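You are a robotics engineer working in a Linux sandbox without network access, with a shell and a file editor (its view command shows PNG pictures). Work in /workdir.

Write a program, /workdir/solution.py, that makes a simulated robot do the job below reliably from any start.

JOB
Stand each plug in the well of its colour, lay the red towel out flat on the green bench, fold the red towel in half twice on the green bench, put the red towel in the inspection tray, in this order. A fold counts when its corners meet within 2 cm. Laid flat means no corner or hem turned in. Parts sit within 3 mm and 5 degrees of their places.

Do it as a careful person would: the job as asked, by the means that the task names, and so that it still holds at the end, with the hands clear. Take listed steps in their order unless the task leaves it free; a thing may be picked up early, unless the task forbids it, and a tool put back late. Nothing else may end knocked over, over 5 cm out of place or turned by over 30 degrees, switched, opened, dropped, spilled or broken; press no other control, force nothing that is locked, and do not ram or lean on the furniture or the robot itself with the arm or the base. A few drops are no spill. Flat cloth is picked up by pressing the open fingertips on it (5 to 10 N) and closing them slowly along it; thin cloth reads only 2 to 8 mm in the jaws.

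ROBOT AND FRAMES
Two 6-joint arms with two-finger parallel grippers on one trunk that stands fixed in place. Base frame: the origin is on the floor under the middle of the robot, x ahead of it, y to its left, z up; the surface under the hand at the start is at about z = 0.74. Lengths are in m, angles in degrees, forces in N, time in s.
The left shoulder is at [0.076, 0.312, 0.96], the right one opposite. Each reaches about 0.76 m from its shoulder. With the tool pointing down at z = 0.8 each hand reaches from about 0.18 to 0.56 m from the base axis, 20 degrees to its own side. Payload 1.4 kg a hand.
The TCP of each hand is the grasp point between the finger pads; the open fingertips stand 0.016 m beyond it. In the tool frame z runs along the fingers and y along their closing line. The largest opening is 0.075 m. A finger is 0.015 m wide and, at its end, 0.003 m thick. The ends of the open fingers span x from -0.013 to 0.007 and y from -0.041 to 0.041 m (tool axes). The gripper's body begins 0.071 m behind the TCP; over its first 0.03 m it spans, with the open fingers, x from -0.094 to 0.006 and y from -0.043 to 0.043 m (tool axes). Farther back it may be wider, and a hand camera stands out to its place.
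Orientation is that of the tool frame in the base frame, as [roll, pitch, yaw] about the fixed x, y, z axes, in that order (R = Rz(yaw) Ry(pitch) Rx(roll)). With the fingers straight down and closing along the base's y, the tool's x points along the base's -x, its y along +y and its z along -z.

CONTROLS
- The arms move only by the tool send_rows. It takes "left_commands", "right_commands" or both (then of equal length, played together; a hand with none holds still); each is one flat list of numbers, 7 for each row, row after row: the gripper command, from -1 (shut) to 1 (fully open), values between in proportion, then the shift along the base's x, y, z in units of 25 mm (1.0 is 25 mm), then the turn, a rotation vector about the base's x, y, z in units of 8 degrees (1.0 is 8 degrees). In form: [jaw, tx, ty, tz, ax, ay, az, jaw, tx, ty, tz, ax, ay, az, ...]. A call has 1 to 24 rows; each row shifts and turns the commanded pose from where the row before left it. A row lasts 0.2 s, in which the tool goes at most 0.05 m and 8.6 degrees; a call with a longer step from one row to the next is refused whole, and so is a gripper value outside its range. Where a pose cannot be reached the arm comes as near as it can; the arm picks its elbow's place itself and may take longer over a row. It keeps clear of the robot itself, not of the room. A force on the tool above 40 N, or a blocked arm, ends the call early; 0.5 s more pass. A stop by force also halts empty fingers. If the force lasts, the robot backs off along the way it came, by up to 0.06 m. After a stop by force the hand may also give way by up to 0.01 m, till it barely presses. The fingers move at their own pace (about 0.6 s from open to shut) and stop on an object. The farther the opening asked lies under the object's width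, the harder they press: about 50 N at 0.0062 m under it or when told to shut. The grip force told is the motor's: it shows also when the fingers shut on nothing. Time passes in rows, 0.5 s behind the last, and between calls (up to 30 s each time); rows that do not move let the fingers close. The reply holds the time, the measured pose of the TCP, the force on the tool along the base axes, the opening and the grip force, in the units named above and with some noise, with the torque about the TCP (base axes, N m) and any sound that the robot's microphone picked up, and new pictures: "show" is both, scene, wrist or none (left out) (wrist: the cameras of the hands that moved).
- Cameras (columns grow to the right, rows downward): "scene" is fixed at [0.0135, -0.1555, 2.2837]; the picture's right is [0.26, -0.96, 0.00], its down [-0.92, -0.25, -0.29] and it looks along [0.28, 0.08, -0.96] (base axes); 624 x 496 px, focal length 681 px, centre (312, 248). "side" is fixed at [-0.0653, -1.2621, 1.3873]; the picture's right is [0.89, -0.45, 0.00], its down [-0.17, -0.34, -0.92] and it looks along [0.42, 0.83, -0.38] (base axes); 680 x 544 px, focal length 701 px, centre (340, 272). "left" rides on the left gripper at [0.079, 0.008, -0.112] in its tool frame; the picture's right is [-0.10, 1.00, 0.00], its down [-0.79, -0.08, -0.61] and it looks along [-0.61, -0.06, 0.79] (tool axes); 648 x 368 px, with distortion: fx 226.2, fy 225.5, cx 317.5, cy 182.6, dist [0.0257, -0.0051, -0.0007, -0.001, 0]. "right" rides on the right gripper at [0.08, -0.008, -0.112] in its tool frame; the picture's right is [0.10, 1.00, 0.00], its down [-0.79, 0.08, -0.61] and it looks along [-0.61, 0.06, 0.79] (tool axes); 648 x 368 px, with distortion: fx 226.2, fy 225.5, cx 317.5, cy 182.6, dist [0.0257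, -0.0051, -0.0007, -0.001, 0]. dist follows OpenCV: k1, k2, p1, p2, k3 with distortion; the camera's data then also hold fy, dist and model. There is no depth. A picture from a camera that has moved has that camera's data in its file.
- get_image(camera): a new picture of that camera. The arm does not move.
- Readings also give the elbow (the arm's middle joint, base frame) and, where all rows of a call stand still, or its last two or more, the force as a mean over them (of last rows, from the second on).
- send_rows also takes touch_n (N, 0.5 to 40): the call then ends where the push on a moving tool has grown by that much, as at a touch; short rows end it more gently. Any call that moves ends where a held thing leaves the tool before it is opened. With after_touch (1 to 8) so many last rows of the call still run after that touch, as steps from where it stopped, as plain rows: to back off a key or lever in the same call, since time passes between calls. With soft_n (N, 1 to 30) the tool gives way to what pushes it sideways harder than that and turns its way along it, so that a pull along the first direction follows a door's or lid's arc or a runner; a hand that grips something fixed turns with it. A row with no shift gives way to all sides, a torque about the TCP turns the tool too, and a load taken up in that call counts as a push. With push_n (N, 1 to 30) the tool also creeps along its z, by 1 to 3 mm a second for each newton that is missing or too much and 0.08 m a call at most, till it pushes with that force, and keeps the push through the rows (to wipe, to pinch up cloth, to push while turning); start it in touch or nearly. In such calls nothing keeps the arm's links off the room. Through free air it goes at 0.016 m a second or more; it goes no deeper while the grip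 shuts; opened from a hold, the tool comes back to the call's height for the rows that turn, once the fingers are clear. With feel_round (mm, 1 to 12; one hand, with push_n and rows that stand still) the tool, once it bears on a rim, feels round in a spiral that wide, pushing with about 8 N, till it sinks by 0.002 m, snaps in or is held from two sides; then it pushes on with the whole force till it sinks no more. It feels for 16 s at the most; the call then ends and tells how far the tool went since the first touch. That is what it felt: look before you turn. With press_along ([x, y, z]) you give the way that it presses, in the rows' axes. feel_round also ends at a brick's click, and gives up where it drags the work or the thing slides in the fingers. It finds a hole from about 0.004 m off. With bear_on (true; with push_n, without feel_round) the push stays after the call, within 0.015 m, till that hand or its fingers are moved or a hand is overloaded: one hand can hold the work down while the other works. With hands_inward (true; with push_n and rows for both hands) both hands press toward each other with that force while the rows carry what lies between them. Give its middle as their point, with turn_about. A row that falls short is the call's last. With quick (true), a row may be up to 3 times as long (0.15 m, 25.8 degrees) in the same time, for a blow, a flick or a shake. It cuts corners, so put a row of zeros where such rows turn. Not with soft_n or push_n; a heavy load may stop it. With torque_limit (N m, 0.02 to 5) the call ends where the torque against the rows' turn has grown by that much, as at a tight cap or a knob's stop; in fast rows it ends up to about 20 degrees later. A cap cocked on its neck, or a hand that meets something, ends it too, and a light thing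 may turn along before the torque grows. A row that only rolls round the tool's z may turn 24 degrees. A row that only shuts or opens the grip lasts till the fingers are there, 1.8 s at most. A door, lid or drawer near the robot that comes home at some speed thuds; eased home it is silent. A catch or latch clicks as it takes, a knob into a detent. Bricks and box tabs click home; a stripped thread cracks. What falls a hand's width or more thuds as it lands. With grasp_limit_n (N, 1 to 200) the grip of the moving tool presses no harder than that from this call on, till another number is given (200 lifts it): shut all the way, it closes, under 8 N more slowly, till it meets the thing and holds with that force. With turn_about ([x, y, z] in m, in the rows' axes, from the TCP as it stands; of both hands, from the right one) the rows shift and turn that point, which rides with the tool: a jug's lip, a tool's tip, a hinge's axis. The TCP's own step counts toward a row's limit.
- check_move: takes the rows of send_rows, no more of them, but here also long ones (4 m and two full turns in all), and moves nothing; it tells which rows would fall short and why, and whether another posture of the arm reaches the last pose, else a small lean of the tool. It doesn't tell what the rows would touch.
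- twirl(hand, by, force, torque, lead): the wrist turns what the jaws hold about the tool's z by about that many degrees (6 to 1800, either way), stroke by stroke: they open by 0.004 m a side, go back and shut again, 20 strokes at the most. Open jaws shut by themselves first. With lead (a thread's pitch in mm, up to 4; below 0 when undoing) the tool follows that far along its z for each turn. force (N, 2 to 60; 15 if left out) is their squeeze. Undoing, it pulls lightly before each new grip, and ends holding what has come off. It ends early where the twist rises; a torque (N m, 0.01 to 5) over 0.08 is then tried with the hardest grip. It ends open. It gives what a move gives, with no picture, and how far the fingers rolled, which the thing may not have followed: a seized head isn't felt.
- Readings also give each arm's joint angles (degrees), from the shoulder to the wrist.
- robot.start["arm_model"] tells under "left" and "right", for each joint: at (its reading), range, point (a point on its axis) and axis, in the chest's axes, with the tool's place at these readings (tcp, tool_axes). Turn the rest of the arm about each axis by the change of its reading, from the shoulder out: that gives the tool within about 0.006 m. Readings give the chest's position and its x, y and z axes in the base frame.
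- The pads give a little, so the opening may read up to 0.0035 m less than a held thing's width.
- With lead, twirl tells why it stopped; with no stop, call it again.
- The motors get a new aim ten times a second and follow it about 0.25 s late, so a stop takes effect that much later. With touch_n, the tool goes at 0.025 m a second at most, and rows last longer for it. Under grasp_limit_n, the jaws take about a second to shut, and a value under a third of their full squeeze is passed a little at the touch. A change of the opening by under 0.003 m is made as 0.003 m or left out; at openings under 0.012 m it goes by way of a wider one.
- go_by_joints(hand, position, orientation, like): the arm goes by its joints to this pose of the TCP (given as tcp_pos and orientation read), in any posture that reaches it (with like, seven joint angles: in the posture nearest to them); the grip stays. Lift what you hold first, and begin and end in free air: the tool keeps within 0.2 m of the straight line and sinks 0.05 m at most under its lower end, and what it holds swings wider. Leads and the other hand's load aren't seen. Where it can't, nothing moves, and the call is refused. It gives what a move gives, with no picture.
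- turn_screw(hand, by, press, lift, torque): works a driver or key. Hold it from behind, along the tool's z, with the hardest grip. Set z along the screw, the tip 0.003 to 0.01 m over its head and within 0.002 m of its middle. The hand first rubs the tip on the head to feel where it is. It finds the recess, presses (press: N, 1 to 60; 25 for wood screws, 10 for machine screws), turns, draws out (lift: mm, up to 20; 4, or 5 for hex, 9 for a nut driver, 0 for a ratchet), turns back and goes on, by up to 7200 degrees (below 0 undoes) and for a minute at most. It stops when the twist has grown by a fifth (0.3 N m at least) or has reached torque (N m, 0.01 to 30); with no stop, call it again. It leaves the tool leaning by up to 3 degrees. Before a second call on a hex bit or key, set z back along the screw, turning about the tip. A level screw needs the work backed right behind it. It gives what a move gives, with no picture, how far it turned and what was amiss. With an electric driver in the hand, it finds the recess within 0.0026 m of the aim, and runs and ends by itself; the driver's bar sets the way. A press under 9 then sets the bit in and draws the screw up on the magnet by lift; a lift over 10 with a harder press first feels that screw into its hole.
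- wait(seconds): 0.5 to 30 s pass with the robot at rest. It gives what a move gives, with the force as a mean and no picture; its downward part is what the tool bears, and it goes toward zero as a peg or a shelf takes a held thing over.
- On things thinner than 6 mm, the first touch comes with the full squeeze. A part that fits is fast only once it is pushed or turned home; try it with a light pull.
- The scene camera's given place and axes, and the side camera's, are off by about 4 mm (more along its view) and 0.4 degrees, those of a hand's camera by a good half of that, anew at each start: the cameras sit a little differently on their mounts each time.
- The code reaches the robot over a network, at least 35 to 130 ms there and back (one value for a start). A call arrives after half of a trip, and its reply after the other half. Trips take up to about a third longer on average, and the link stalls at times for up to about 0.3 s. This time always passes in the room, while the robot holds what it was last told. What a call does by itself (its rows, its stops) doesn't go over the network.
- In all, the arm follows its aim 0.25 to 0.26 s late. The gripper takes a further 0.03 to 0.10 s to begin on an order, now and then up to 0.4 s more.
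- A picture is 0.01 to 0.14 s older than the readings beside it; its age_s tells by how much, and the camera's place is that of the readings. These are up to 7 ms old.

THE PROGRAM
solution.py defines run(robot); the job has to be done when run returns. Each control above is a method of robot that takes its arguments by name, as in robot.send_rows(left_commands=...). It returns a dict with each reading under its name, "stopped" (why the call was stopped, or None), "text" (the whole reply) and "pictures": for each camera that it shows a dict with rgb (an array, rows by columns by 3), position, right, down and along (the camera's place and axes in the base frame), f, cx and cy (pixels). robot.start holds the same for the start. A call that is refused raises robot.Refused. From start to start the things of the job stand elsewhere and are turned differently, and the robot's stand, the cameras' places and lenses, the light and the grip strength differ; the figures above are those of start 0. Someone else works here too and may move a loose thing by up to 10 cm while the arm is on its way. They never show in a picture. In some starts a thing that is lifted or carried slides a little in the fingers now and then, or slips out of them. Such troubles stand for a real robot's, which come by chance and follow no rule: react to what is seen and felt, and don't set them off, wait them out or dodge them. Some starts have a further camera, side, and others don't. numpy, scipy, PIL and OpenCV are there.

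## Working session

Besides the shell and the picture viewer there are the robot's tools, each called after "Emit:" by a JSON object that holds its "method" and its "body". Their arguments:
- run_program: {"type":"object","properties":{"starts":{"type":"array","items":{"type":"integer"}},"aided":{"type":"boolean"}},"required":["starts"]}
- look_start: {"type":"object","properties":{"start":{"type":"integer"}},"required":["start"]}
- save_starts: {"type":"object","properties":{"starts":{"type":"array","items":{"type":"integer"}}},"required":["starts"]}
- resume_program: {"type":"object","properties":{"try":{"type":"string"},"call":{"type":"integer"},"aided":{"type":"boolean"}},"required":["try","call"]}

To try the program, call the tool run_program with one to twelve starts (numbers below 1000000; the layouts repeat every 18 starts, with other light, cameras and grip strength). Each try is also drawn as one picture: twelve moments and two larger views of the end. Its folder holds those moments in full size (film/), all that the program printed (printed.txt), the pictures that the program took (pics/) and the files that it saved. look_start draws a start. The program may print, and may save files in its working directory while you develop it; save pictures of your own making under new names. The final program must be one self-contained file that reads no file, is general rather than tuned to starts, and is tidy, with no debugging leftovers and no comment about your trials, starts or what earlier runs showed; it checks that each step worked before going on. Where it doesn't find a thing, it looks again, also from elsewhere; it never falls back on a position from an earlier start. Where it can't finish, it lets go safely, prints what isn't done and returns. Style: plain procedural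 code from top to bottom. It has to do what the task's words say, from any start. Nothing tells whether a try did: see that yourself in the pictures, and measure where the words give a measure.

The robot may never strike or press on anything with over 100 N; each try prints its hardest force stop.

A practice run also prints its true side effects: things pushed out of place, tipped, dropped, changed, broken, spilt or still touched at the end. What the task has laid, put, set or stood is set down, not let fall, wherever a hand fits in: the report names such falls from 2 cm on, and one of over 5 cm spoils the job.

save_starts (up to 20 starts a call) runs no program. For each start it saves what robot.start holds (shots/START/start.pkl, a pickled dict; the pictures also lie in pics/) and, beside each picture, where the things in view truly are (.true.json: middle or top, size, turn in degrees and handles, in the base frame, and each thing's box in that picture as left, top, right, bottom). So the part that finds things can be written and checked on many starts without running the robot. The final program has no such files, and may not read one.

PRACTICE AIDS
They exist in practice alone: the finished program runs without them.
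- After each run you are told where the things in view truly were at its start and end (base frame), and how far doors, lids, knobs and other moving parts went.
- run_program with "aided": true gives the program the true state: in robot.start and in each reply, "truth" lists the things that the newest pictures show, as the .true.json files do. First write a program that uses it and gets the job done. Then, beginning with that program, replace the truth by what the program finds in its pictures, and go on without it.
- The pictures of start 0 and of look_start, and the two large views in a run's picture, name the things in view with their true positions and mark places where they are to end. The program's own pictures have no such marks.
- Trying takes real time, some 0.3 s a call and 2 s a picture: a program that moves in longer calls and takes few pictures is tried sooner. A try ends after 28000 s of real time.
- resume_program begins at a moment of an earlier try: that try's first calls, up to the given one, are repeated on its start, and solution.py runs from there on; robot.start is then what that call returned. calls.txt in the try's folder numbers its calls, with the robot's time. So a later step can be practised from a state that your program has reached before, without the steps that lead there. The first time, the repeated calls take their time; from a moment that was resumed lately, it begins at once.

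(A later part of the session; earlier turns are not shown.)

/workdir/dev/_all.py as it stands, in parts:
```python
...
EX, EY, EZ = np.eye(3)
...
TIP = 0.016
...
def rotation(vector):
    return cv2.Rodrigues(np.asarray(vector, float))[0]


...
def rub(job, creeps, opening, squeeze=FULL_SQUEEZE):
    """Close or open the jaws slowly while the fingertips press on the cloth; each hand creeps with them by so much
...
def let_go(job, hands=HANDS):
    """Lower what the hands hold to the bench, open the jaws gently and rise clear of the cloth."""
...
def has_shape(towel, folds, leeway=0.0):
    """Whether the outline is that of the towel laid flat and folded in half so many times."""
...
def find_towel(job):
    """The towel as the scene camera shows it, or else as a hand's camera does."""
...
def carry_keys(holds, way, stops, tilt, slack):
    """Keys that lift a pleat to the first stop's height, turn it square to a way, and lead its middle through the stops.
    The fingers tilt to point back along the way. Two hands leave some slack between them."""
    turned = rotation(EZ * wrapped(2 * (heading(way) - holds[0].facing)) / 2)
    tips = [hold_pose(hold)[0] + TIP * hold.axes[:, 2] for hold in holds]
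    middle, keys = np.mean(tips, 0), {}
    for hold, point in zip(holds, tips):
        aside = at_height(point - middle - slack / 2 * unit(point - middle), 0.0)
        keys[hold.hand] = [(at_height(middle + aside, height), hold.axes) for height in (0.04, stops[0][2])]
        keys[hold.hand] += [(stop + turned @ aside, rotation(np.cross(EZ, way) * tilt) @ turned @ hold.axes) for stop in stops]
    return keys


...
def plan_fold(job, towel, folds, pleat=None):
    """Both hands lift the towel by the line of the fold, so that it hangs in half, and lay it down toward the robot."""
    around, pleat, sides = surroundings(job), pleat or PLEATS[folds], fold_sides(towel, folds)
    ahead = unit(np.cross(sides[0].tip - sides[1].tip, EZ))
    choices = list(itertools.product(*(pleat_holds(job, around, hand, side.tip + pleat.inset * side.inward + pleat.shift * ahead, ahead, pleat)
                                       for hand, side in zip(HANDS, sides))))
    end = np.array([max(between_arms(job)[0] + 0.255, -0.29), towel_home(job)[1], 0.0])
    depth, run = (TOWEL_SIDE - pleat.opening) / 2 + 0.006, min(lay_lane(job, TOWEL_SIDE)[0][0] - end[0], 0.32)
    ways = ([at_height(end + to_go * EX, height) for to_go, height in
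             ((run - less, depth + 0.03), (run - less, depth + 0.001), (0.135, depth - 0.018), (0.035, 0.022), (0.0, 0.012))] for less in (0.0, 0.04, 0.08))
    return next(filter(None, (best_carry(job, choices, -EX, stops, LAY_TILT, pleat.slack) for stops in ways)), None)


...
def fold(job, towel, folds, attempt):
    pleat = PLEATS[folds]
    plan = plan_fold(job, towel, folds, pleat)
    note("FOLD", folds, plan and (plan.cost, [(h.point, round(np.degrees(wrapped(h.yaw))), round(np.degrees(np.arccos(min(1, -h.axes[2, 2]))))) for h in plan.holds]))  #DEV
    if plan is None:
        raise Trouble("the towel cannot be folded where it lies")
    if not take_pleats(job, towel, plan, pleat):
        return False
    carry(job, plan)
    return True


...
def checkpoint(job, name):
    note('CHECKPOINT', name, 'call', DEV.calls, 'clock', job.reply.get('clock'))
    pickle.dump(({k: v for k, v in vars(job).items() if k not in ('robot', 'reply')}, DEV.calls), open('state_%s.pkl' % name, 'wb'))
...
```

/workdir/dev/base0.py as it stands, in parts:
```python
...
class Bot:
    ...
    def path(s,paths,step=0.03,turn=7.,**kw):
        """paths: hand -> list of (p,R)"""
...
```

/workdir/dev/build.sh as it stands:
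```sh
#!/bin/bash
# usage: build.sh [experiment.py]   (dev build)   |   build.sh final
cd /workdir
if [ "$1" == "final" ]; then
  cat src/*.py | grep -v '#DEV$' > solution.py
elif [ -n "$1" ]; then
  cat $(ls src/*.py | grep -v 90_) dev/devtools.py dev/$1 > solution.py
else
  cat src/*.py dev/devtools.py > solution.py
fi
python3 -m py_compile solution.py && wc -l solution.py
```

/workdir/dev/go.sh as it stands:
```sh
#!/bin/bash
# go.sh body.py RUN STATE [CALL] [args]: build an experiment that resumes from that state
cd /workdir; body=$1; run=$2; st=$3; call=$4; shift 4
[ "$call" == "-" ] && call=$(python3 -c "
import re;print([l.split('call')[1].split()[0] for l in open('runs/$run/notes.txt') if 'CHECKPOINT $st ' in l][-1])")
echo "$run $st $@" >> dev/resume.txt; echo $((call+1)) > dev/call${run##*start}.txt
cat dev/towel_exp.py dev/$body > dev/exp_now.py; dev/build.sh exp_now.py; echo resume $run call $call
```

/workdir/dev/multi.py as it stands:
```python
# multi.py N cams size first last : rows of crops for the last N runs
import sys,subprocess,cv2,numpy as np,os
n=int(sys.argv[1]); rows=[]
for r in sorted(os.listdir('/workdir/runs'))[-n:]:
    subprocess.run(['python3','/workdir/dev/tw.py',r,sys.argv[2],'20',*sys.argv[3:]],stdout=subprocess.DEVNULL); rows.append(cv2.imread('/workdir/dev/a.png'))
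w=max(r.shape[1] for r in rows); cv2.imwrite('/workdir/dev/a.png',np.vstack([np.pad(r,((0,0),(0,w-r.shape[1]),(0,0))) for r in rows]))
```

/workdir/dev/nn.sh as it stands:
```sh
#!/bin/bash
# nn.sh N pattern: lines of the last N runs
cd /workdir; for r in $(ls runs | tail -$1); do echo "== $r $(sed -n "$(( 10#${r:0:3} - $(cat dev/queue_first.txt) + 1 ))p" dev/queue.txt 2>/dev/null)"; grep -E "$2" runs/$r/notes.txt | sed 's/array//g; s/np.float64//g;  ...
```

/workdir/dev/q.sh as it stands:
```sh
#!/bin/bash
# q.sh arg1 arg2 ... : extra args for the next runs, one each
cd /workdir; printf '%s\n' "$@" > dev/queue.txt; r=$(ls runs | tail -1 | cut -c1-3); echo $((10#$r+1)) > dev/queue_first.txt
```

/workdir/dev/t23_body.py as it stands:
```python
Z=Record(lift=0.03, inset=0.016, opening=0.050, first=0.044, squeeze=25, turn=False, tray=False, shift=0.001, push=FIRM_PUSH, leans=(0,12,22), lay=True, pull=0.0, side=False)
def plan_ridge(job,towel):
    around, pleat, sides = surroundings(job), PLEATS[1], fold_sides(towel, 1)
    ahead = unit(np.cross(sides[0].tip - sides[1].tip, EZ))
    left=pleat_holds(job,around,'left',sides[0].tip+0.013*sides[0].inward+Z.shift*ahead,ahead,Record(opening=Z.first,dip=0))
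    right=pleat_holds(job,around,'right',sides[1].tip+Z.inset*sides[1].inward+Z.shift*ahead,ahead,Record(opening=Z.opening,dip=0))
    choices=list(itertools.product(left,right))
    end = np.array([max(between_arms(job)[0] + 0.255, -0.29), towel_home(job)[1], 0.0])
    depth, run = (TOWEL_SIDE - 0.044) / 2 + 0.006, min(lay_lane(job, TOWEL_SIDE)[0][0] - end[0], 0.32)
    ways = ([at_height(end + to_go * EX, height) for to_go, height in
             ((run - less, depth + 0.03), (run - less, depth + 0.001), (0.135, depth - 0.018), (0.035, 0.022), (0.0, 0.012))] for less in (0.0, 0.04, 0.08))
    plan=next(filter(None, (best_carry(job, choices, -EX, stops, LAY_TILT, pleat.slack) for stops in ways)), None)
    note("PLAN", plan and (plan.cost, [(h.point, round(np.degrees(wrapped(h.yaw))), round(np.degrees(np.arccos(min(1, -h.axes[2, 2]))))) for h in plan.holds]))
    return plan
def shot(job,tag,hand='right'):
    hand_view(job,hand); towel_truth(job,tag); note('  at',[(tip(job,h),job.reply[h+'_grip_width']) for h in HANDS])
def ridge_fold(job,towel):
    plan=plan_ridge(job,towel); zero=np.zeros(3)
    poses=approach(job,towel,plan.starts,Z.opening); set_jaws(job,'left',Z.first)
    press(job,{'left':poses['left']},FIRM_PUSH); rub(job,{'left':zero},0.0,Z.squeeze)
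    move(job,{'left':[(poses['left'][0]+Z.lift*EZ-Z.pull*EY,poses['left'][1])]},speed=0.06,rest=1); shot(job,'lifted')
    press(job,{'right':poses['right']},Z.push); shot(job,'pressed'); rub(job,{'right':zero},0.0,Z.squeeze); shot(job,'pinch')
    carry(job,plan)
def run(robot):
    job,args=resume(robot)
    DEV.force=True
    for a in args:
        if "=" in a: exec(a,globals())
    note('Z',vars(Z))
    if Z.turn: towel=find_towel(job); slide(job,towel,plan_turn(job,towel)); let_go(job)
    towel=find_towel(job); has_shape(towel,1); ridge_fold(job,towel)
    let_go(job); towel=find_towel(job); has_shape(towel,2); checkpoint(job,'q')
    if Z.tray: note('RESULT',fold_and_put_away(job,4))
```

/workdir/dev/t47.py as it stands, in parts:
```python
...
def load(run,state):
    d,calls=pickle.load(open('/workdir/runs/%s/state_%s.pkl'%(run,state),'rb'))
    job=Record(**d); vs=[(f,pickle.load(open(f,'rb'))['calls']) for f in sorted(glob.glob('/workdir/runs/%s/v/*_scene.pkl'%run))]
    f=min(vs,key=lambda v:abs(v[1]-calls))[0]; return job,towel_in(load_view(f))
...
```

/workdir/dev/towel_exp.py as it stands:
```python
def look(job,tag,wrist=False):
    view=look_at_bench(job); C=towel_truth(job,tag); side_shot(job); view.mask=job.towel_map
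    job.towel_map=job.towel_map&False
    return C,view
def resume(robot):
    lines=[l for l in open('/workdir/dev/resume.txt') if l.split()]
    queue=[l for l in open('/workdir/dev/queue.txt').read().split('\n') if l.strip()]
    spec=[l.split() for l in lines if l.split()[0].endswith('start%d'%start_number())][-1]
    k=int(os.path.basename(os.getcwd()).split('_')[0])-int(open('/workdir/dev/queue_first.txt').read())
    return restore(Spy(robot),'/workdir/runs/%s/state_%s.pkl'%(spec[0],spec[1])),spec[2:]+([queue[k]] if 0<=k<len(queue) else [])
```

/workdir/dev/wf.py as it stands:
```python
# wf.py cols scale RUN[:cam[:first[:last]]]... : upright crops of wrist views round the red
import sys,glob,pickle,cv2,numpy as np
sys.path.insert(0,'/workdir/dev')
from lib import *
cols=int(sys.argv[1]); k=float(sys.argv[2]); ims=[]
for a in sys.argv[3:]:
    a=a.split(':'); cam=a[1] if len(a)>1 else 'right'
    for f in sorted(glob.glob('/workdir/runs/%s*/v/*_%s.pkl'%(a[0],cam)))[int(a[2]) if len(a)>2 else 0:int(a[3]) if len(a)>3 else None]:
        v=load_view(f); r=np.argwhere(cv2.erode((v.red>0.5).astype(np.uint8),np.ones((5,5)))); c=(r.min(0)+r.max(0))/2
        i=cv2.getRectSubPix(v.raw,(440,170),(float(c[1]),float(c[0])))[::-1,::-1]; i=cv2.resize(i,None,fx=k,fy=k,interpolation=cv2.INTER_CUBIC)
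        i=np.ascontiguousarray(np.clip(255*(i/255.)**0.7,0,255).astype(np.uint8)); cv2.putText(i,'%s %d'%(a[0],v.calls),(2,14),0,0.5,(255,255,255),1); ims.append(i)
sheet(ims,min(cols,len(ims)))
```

```bash
cd /workdir; python3 - <<'E'
s=open('dev/t23_body.py').read()
s=s.replace("; shot(job,'lifted')","").replace("; shot(job,'pressed')","").replace("rub(job,{'right':zero},0.0,Z.squeeze)","rub(job,{'right':zero},0.0,Z.hard)").replace("side=False","hard=200")
s=s.replace("    let_go(job); towel=find_towel(job); has_shape(towel,2); checkpoint(job,'q')","    if Z.tray: let_go(job); towel=find_towel(job); has_shape(towel,2); checkpoint(job,'q')\n    else: shot(job,'end')")
open('dev/t23_body.py','w').write(s)
E
dev/go.sh t23_body.py 082_start41 h 234 ""; dev/q.sh "Z.lift=0.03" "Z.lift=0.02;Z.opening=0.062;Z.shift=-0.002" "Z.lift=0.05;Z.pull=0.02;Z.opening=0.040;Z.shift=-0.002"
```

```text
2584 solution.py
resume 082_start41 call 234
```

Emit:
{"method": "resume_program", "body": {"try": "082_start41", "call": 234, "aided": true}}

```text
start 41: the program ran to its end; ended at 482 s after 32 calls; force stops 0; side effects: kt white on the floor; kt yellow on the floor; kt orange on the floor; kt green on the floor; kt blue on the floor; kt black on the floor; picture: runs/095_start41/film.png
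truly, at the start (base frame, m): white setting plug middle [0.359, 0.187, 0.768], turned -33.0 degrees; yellow setting plug middle [0.316, 0.2, 0.768], turned -112.0 degrees; orange setting plug middle [0.542, 0.149, 0.768], turned 27.0 degrees; green setting plug middle [0.463, 0.13, 0.768], turned -95.0 degrees; blue setting plug middle [0.477, 0.247, 0.768], turned -91.0 degrees; black setting plug middle [0.356, 0.131, 0.768], turned -125.0 degrees; red towel middle [0.462, -0.087, 0.76], its own corners [[0.484, -0.096, 0.741], [0.523, -0.2, 0.755], [0.392, -0.033, 0.741], [0.467, 0.024, 0.741]], 21% lying open; green bench top [0.598, -0.18, 0.74], turned -90.0 degrees; inspection tray top [0.497, -0.47, 0.744], turned -90.0 degrees; inspection tray middle [0.458, -0.47, 0.752], turned -90.0 degrees
truly, at the end (base frame, m): white setting plug middle [0.026, 0.76, 0.009], turned -1.0 degrees; yellow setting plug middle [0.302, 0.302, 0.01], turned 57.0 degrees; green setting plug middle [0.081, 0.516, 0.012], turned 130.0 degrees; blue setting plug middle [0.218, 1.214, 0.013], turned -37.0 degrees; black setting plug middle [0.153, 0.713, 0.013], turned -10.0 degrees; red towel middle [0.402, -0.006, 0.744], its own corners [[0.488, -0.093, 0.75], [0.465, -0.103, 0.744], [0.482, -0.091, 0.745], [0.487, -0.088, 0.746]], 27% lying open; green bench top [0.598, -0.18, 0.74], turned -90.0 degrees; inspection tray top [0.497, -0.47, 0.744], turned -90.0 degrees; inspection tray middle [0.458, -0.47, 0.752], turned -90.0 degrees
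```

Emit:
{"method": "resume_program", "body": {"try": "082_start41", "call": 234, "aided": true}}

```text
start 41: the program ran to its end; ended at 491 s after 31 calls; force stops 0; side effects: kt white on the floor; kt yellow on the floor; kt orange on the floor; kt green on the floor; kt blue on the floor; kt black on the floor; picture: runs/096_start41/film.png
truly, at the start (base frame, m): white setting plug middle [0.359, 0.187, 0.768], turned -33.0 degrees; yellow setting plug middle [0.316, 0.2, 0.768], turned -112.0 degrees; orange setting plug middle [0.542, 0.149, 0.768], turned 27.0 degrees; green setting plug middle [0.463, 0.13, 0.768], turned -95.0 degrees; blue setting plug middle [0.477, 0.247, 0.768], turned -91.0 degrees; black setting plug middle [0.356, 0.131, 0.768], turned -125.0 degrees; red towel middle [0.462, -0.087, 0.76], its own corners [[0.484, -0.096, 0.741], [0.523, -0.2, 0.755], [0.392, -0.033, 0.741], [0.467, 0.024, 0.741]], 21% lying open; green bench top [0.598, -0.18, 0.74], turned -90.0 degrees; inspection tray top [0.497, -0.47, 0.744], turned -90.0 degrees; inspection tray middle [0.458, -0.47, 0.752], turned -90.0 degrees
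truly, at the end (base frame, m): white setting plug middle [0.026, 0.76, 0.009], turned -1.0 degrees; yellow setting plug middle [0.302, 0.302, 0.01], turned 57.0 degrees; green setting plug middle [0.081, 0.516, 0.012], turned 130.0 degrees; blue setting plug middle [0.218, 1.214, 0.013], turned -37.0 degrees; black setting plug middle [0.153, 0.713, 0.013], turned -10.0 degrees; red towel middle [0.398, -0.01, 0.744], its own corners [[0.486, -0.095, 0.748], [0.467, -0.103, 0.746], [0.468, -0.106, 0.743], [0.473, -0.104, 0.743]], 27% lying open; green bench top [0.598, -0.18, 0.74], turned -90.0 degrees; inspection tray top [0.497, -0.47, 0.744], turned -90.0 degrees; inspection tray middle [0.458, -0.47, 0.752], turned -90.0 degrees
```

Emit:
{"method": "resume_program", "body": {"try": "082_start41", "call": 234, "aided": true}}

```text
start 41: the program ran to its end; ended at 489 s after 33 calls; force stops 0; side effects: kt white on the floor; kt yellow on the floor; kt orange on the floor; kt green on the floor; kt blue on the floor; kt black on the floor; picture: runs/097_start41/film.png
truly, at the start (base frame, m): white setting plug middle [0.359, 0.187, 0.768], turned -33.0 degrees; yellow setting plug middle [0.316, 0.2, 0.768], turned -112.0 degrees; orange setting plug middle [0.542, 0.149, 0.768], turned 27.0 degrees; green setting plug middle [0.463, 0.13, 0.768], turned -95.0 degrees; blue setting plug middle [0.477, 0.247, 0.768], turned -91.0 degrees; black setting plug middle [0.356, 0.131, 0.768], turned -125.0 degrees; red towel middle [0.462, -0.087, 0.76], its own corners [[0.484, -0.096, 0.741], [0.523, -0.2, 0.755], [0.392, -0.033, 0.741], [0.467, 0.024, 0.741]], 21% lying open; green bench top [0.598, -0.18, 0.74], turned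 -90.0 degrees; inspection tray top [0.497, -0.47, 0.744], turned -90.0 degrees; inspection tray middle [0.458, -0.47, 0.752], turned -90.0 degrees
truly, at the end (base frame, m): white setting plug middle [0.026, 0.76, 0.009], turned -1.0 degrees; yellow setting plug middle [0.302, 0.302, 0.01], turned 57.0 degrees; green setting plug middle [0.081, 0.516, 0.012], turned 130.0 degrees; blue setting plug middle [0.218, 1.214, 0.013], turned -37.0 degrees; black setting plug middle [0.153, 0.713, 0.013], turned -10.0 degrees; red towel middle [0.398, -0.022, 0.745], its own corners [[0.48, -0.111, 0.747], [0.468, -0.114, 0.747], [0.472, -0.114, 0.744], [0.476, -0.111, 0.744]], 26% lying open; green bench top [0.598, -0.18, 0.74], turned -90.0 degrees; inspection tray top [0.497, -0.47, 0.744], turned -90.0 degrees; inspection tray middle [0.458, -0.47, 0.752], turned -90.0 degrees
```

```bash
cd /workdir; dev/nn.sh 3 "TOWEL (pinch|carr|end)|pinched|carried right"; python3 dev/wf.py 2 2 095:right:1 096:right:1 097:right:1
```

```text
== 095_start41 Z.lift=0.03
[248] pinched left [-.141 .248 .018] F [1.4, 0.8, 11.2] w .0034 26.5 [-.141 .239 .004]
[256] pinched right [-.141 .106 .018] F [-4.0, -1.8, 9.9] w .0037 57.0 [-.141 .115 .005]
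[257] TOWEL pinch [ .013 .102 .001 .007 .097 .001 -0.3 .093 .001 -.296 .091 .001] open 0.45 top .036 gaps [ 8. 313. 309. 307. 303. 4.]
[259] carried right [.024 .101 .191] F [-2.7, -1.0, 1.2] w .0037 57.2 [.034 .109 .181] -38.3721
[260] TOWEL carried [.055 .099 .017 .055 .087 .043 .042 .102 .014 .053 .104 .016] open 0.08 top 0.2 gaps [29. 14. 5. 35. 32. 11.]
[262] carried right [-0.28 .108 .026] F [1.2, -1.0, -0.4] w .0037 56.9 [-.271 .115 .015] -34.7486
[263] TOWEL carried [-0.11 .087 0.01 -.134 .077 .003 -.116 .088 .005 -.111 .091 .006] open 0.26 top .023 gaps [27. 8. 6. 21. 27. 6.]
[266] TOWEL end [-0.11 .087 0.01 -.133 .077 .004 -.116 .089 .005 -.111 .092 .006] open 0.27 top .021 gaps [26. 8. 6. 21. 27. 6.]
== 096_start41 Z.lift=0.02;Z.opening=0.062;Z.shift=-0.002
[249] pinched left [-.143 .248 .018] F [-2.9, 1.6, 7.5] w .0034 26.3 [-.143 .239 .004]
[255] pinched right [-.144 .108 .019] F [-1.4, -1.7, 9.2] w .0043 14.4 [-.143 .116 .005]
[256] TOWEL pinch [ .008 .099 .001 .001 .095 .001 -.287 .076 .001 -.283 .075 .001] open 0.44 top 0.03 gaps [ 8. 296. 292. 289. 285. 4.]
[258] carried right [.028 .103 .191] F [-1.3, -1.1, 0.4] w .0043 14.1 [.038 .111 .181] -38.6898
[259] TOWEL carried [.057 .093 .022 .055 .085 .044 .047 .086 .029 .054 .088 .031] open 0.07 top 0.2 gaps [23. 14. 11. 17. 13. 8.]
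[261] carried right [-.282 .108 .025] F [1.1, 0.2, 0.9] w .0043 13.6 [-.273 .115 .014] -34.4752
[262] TOWEL carried [-.112 .085 .008 -.132 .077 .006 -0.13 .074 .003 -.126 .076 .003] open 0.26 top .028 gaps [22. 22. 17. 5. 7. 4.]
[265] TOWEL end [-.112 .085 .008 -.131 .077 .006 -0.13 .074 .003 -.125 .076 .003] open 0.27 top .018 gaps [21. 22. 17. 4. 7. 5.]
== 097_start41 Z.lift=0.05;Z.pull=0.02;Z.opening=0.040;Z.shift=-0.002
[251] pinched left [-.144 .248 .018] F [0.5, 1.4, 11.2] w .0034 25.2 [-.144 .239 .004]
[257] pinched right [-.141 0.11 .019] F [2.2, -0.5, 8.8] w .0025 57.0 [-0.14 .119 .005]
[258] TOWEL pinch [ .009 .104 .001 .004 0.1 .002 -.302 .088 .001 -.298 .087 .001] open 0.43 top .054 gaps [ 6. 311. 307. 306. 302. 4.]
[260] carried right [.024 .103 .191] F [-1.9, -0.4, -0.4] w .0025 57.7 [.034 0.11 0.18 ] -38.0261
[261] TOWEL carried [.056 .087 .022 .054 .077 0.04 .035 .086 .017 .054 .097 .017] open 0.07 top .201 gaps [21. 22. 11. 31. 30. 22.]
[263] carried right [-.282 .112 .026] F [0.6, 0.2, -1.8] w .0025 56.8 [-.273 .119 .015] -34.5516
[264] TOWEL carried [-.119 .069 .008 -.131 .066 .007 -.128 .066 .004 -.123 .069 .004] open 0.25 top .029 gaps [12. 10. 6. 4. 9. 6.]
[267] TOWEL end [-.118 .069 .007 -0.13 .066 .007 -.126 .066 .004 -.122 .069 .004] open 0.26 top 0.03 gaps [12. 9. 5. 5. 9. 5.]
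```

View /workdir/dev/a.png

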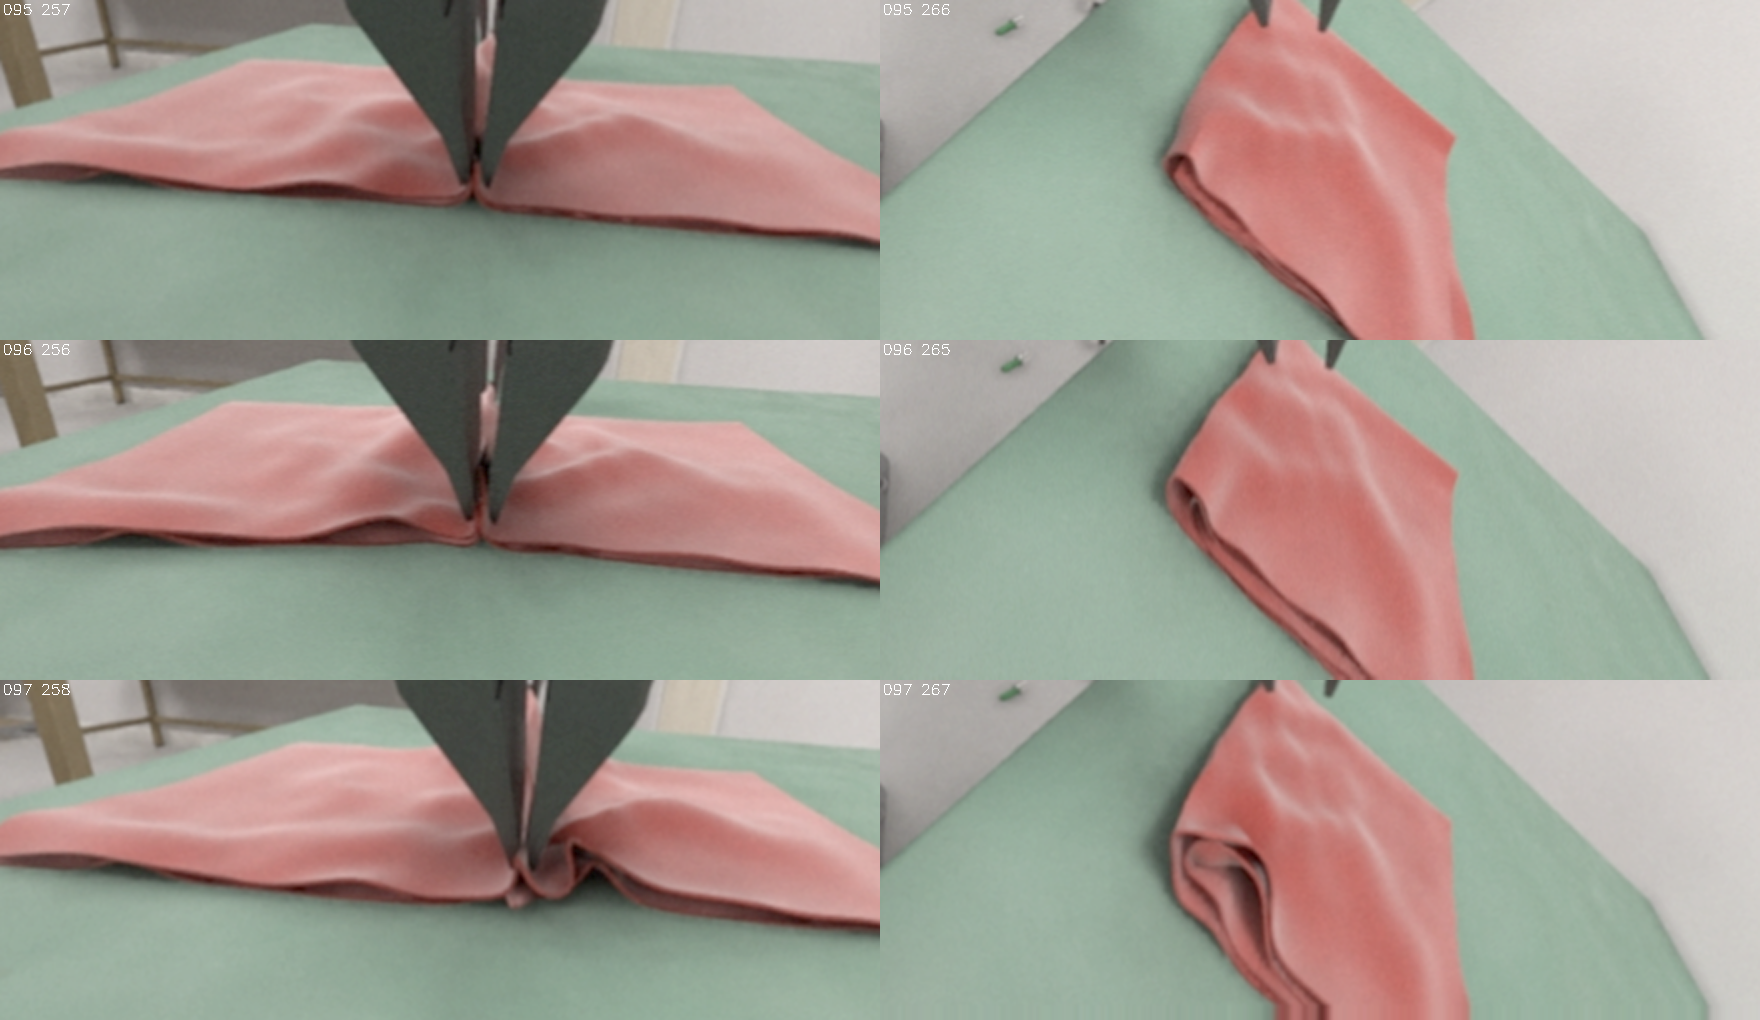

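```bash
cd /workdir; python3 dev/multi.py 3 side 520 1 3
```

```text
(no output)
```

View /workdir/dev/a.png

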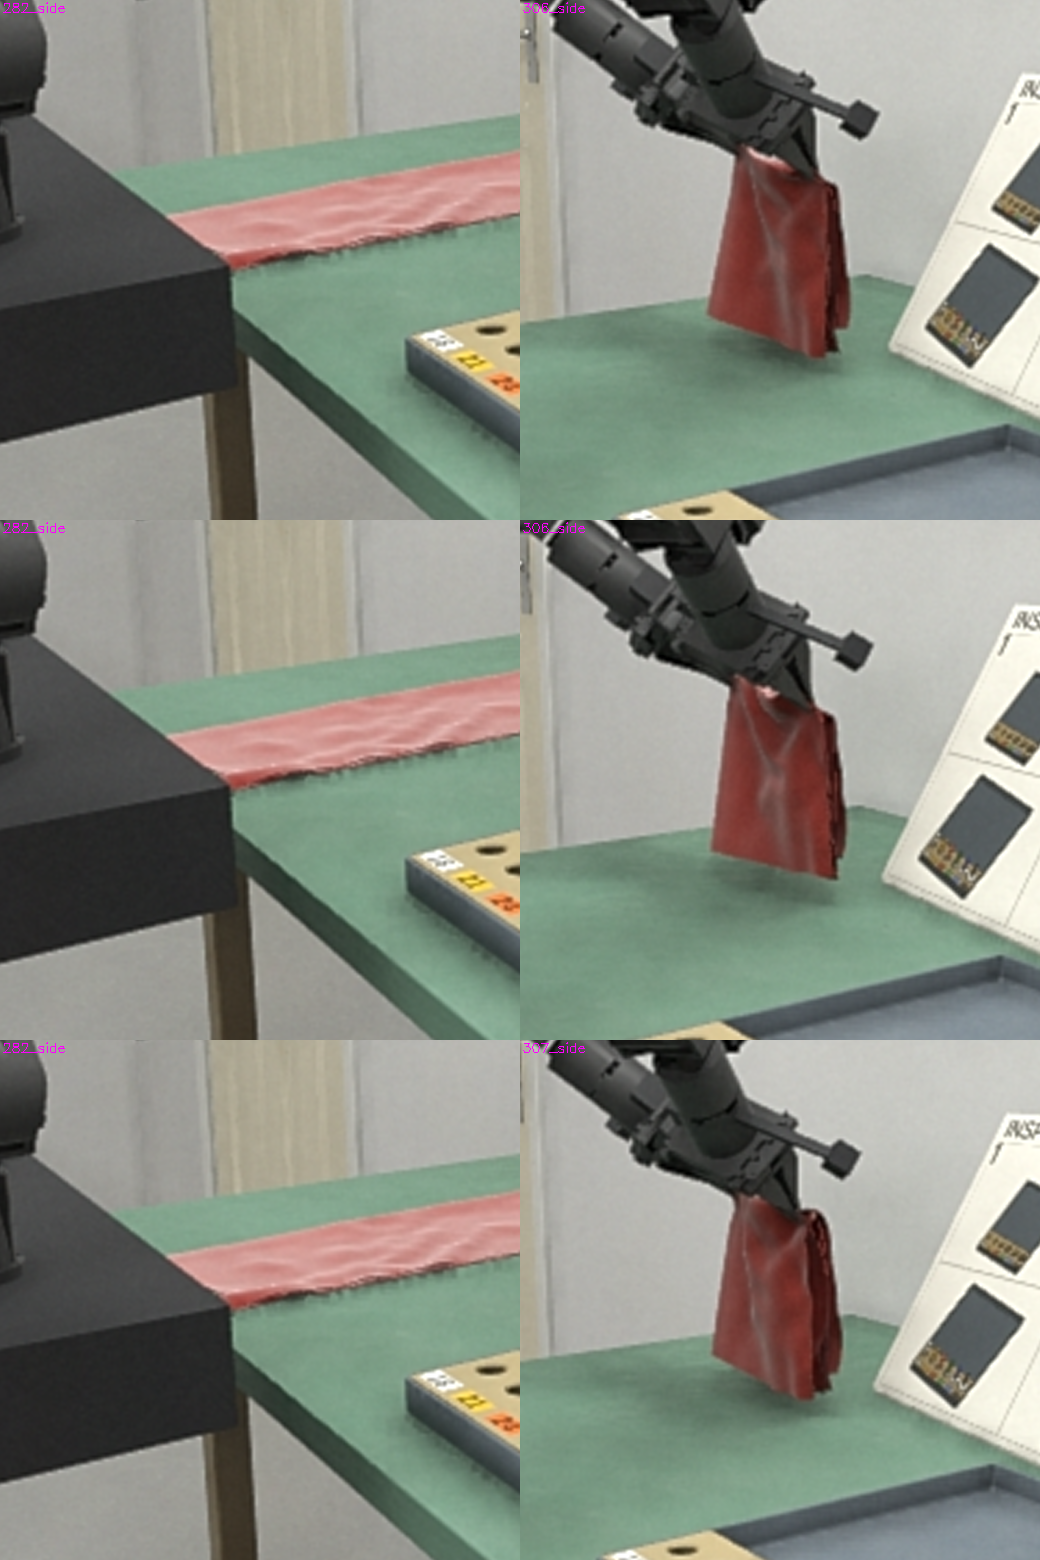

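```bash
cd /workdir; python3 - <<'E'
s=open('src/76_fold.py').read()
s=s.replace("""keys[hold.hand] += [(stop + turned @ aside, rotation(np.cross(EZ, way) * tilt) @ turned @ hold.axes) for stop in stops]""",
"""keys[hold.hand] += [(stop + turned @ aside, rotation(np.cross(EZ, way) * angle) @ turned @ hold.axes)
                            for stop, angle in zip(stops, np.broadcast_to(tilt, len(stops)))]""")
open('src/76_fold.py','w').write(s)
s=open('dev/t23_body.py').read()
s=s.replace("hard=200","hard=200, slack=0.004, run=0.32, tilts=(46,)*5, upright=False, knee=0.135")
s=s.replace("    choices=list(","    if Z.upright: right=right[:1]\n    choices=list(")
s=s.replace("end[0], 0.32)","end[0], Z.run)").replace("LAY_TILT, pleat.slack","np.radians(Z.tilts), Z.slack").replace("(0.135, depth","(Z.knee, depth")
s=s.replace("for h in plan.holds]))","for h in plan.holds], [(p[0]+TIP*p[1][:,2],round(np.degrees(np.arcsin(p[1][0,2])))) for p in plan.paths['right'][8::4]]))")
open('dev/t23_body.py','w').write(s)
E
cat > dev/t65.py <<'E'
import sys; sys.path.insert(0,'/workdir/dev')
from t47 import *
import _all
src=open('/workdir/dev/t23_body.py').read()
for a in sys.argv[1:]:
    exec(src[:src.index('def run')],vars(_all)); exec(a,vars(_all))
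    job,towel=load('082_start41','h'); job.towel_map=job.towel_map&False; _all.plan_ridge(job,towel)
E
A="Z.inset=0.009;Z.slack=-0.002;Z.shift=-0.001"; B="Z.inset=0.010;Z.slack=0;Z.upright=True;Z.shift=-0.001"; C="Z.inset=0.009;Z.slack=0;Z.shift=-0.001;Z.run=0.21;Z.knee=0.125;Z.tilts=(0,0,5,40,46)"
python3 dev/t65.py "$A" "$B" "$C" | sed 's/array//g; s/  */ /g' | cut -c1-420
dev/go.sh t23_body.py 082_start41 h 234 ""; dev/q.sh "$A" "$B" "$C"
```

```text
[0] PLAN (np.float64(6.677435933456947), [(([-0.146, 0.25 , 0. ]), -90, 12), (([-0.147, 0.098, 0. ]), 90, 38)], [(([-0.119, 0.102, 0.19 ]), 5), (([-0.011, 0.103, 0.19 ]), 25), (([0.016, 0.104, 0.158]), 34), (([-0.089, 0.104, 0.147]), 34), (([-0.176, 0.104, 0.102]), 34), (([-0.242, 0.104, 0.022]), 32)])
[0] PLAN (np.float64(8.77786694318711), [(([-0.146, 0.25 , 0. ]), -90, 46), (([-0.147, 0.099, 0. ]), 90, 0)], [(([-0.119, 0.098, 0.19 ]), 13), (([-0.011, 0.1 , 0.19 ]), 35), (([0.016, 0.101, 0.158]), 46), (([-0.089, 0.101, 0.147]), 46), (([-0.176, 0.101, 0.102]), 46), (([-0.242, 0.101, 0.022]), 46)])
[0] PLAN (np.float64(7.226083986157077), [(([-0.146, 0.25 , 0. ]), -90, 30), (([-0.147, 0.098, 0. ]), 90, 30)], [(([-0.12 , 0.104, 0.19 ]), 2), (([-0.084, 0.104, 0.157]), 3), (([-0.152, 0.104, 0.142]), 4), (([-0.18 , 0.104, 0.105]), 13), (([-0.208, 0.104, 0.068]), 23), (([-0.235, 0.104, 0.031]), 32)])
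2586 solution.py
resume 082_start41 call 234
```

Emit:
{"method": "resume_program", "body": {"try": "082_start41", "call": 234, "aided": true}}

```text
start 41: the program ran to its end; ended at 501 s after 32 calls; force stops 0; side effects: kt white on the floor; kt yellow on the floor; kt orange on the floor; kt green on the floor; kt blue on the floor; kt black on the floor; picture: runs/098_start41/film.png
truly, at the start (base frame, m): white setting plug middle [0.359, 0.187, 0.768], turned -33.0 degrees; yellow setting plug middle [0.316, 0.2, 0.768], turned -112.0 degrees; orange setting plug middle [0.542, 0.149, 0.768], turned 27.0 degrees; green setting plug middle [0.463, 0.13, 0.768], turned -95.0 degrees; blue setting plug middle [0.477, 0.247, 0.768], turned -91.0 degrees; black setting plug middle [0.356, 0.131, 0.768], turned -125.0 degrees; red towel middle [0.462, -0.087, 0.76], its own corners [[0.484, -0.096, 0.741], [0.523, -0.2, 0.755], [0.392, -0.033, 0.741], [0.467, 0.024, 0.741]], 21% lying open; green bench top [0.598, -0.18, 0.74], turned -90.0 degrees; inspection tray top [0.497, -0.47, 0.744], turned -90.0 degrees; inspection tray middle [0.458, -0.47, 0.752], turned -90.0 degrees
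truly, at the end (base frame, m): white setting plug middle [0.026, 0.76, 0.009], turned -1.0 degrees; yellow setting plug middle [0.302, 0.302, 0.01], turned 57.0 degrees; green setting plug middle [0.081, 0.516, 0.012], turned 130.0 degrees; blue setting plug middle [0.218, 1.214, 0.013], turned -37.0 degrees; red towel middle [0.406, 0.01, 0.748], its own corners [[0.511, -0.04, 0.754], [0.46, -0.094, 0.745], [0.466, -0.103, 0.747], [0.434, 0.007, 0.741]], 29% lying open; green bench top [0.598, -0.18, 0.74], turned -90.0 degrees; inspection tray top [0.497, -0.47, 0.744], turned -90.0 degrees; inspection tray middle [0.458, -0.47, 0.752], turned -90.0 degrees
```

Emit:
{"method": "resume_program", "body": {"try": "082_start41", "call": 234, "aided": true}}

```text
start 41: the program ran to its end; ended at 498 s after 35 calls; force stops 0; side effects: kt white on the floor; kt yellow on the floor; kt orange on the floor; kt green on the floor; kt blue on the floor; kt black on the floor; picture: runs/099_start41/film.png
truly, at the start (base frame, m): white setting plug middle [0.359, 0.187, 0.768], turned -33.0 degrees; yellow setting plug middle [0.316, 0.2, 0.768], turned -112.0 degrees; orange setting plug middle [0.542, 0.149, 0.768], turned 27.0 degrees; green setting plug middle [0.463, 0.13, 0.768], turned -95.0 degrees; blue setting plug middle [0.477, 0.247, 0.768], turned -91.0 degrees; black setting plug middle [0.356, 0.131, 0.768], turned -125.0 degrees; red towel middle [0.462, -0.087, 0.76], its own corners [[0.484, -0.096, 0.741], [0.523, -0.2, 0.755], [0.392, -0.033, 0.741], [0.467, 0.024, 0.741]], 21% lying open; green bench top [0.598, -0.18, 0.74], turned -90.0 degrees; inspection tray top [0.497, -0.47, 0.744], turned -90.0 degrees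; inspection tray middle [0.458, -0.47, 0.752], turned -90.0 degrees
truly, at the end (base frame, m): white setting plug middle [0.026, 0.76, 0.009], turned -1.0 degrees; yellow setting plug middle [0.302, 0.302, 0.01], turned 57.0 degrees; green setting plug middle [0.081, 0.516, 0.012], turned 130.0 degrees; blue setting plug middle [0.218, 1.214, 0.013], turned -37.0 degrees; black setting plug middle [0.153, 0.713, 0.013], turned -10.0 degrees; red towel middle [0.4, -0.002, 0.744], its own corners [[0.486, -0.087, 0.753], [0.456, -0.103, 0.741], [0.479, -0.089, 0.746], [0.486, -0.085, 0.746]], 28% lying open; green bench top [0.598, -0.18, 0.74], turned -90.0 degrees; inspection tray top [0.497, -0.47, 0.744], turned -90.0 degrees; inspection tray middle [0.458, -0.47, 0.752], turned -90.0 degrees
```

Emit:
{"method": "resume_program", "body": {"try": "082_start41", "call": 234, "aided": true}}

```text
start 41: the program ran to its end; ended at 483 s after 31 calls; force stops 0; side effects: kt white on the floor; kt yellow on the floor; kt orange on the floor; kt green on the floor; kt blue on the floor; kt black on the floor; picture: runs/100_start41/film.png
truly, at the start (base frame, m): white setting plug middle [0.359, 0.187, 0.768], turned -33.0 degrees; yellow setting plug middle [0.316, 0.2, 0.768], turned -112.0 degrees; orange setting plug middle [0.542, 0.149, 0.768], turned 27.0 degrees; green setting plug middle [0.463, 0.13, 0.768], turned -95.0 degrees; blue setting plug middle [0.477, 0.247, 0.768], turned -91.0 degrees; black setting plug middle [0.356, 0.131, 0.768], turned -125.0 degrees; red towel middle [0.462, -0.087, 0.76], its own corners [[0.484, -0.096, 0.741], [0.523, -0.2, 0.755], [0.392, -0.033, 0.741], [0.467, 0.024,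 0.741]], 21% lying open; green bench top [0.598, -0.18, 0.74], turned -90.0 degrees; inspection tray top [0.497, -0.47, 0.744], turned -90.0 degrees; inspection tray middle [0.458, -0.47, 0.752], turned -90.0 degrees
truly, at the end (base frame, m): white setting plug middle [0.026, 0.76, 0.009], turned -1.0 degrees; yellow setting plug middle [0.302, 0.302, 0.01], turned 57.0 degrees; green setting plug middle [0.081, 0.516, 0.012], turned 130.0 degrees; blue setting plug middle [0.218, 1.214, 0.013], turned -37.0 degrees; black setting plug middle [0.153, 0.713, 0.013], turned -10.0 degrees; red towel middle [0.398, -0.003, 0.744], its own corners [[0.486, -0.087, 0.752], [0.459, -0.1, 0.743], [0.475, -0.088, 0.745], [0.487, -0.083, 0.746]], 26% lying open; green bench top [0.598, -0.18, 0.74], turned -90.0 degrees; inspection tray top [0.497, -0.47, 0.744], turned -90.0 degrees; inspection tray middle [0.458, -0.47, 0.752], turned -90.0 degrees
```

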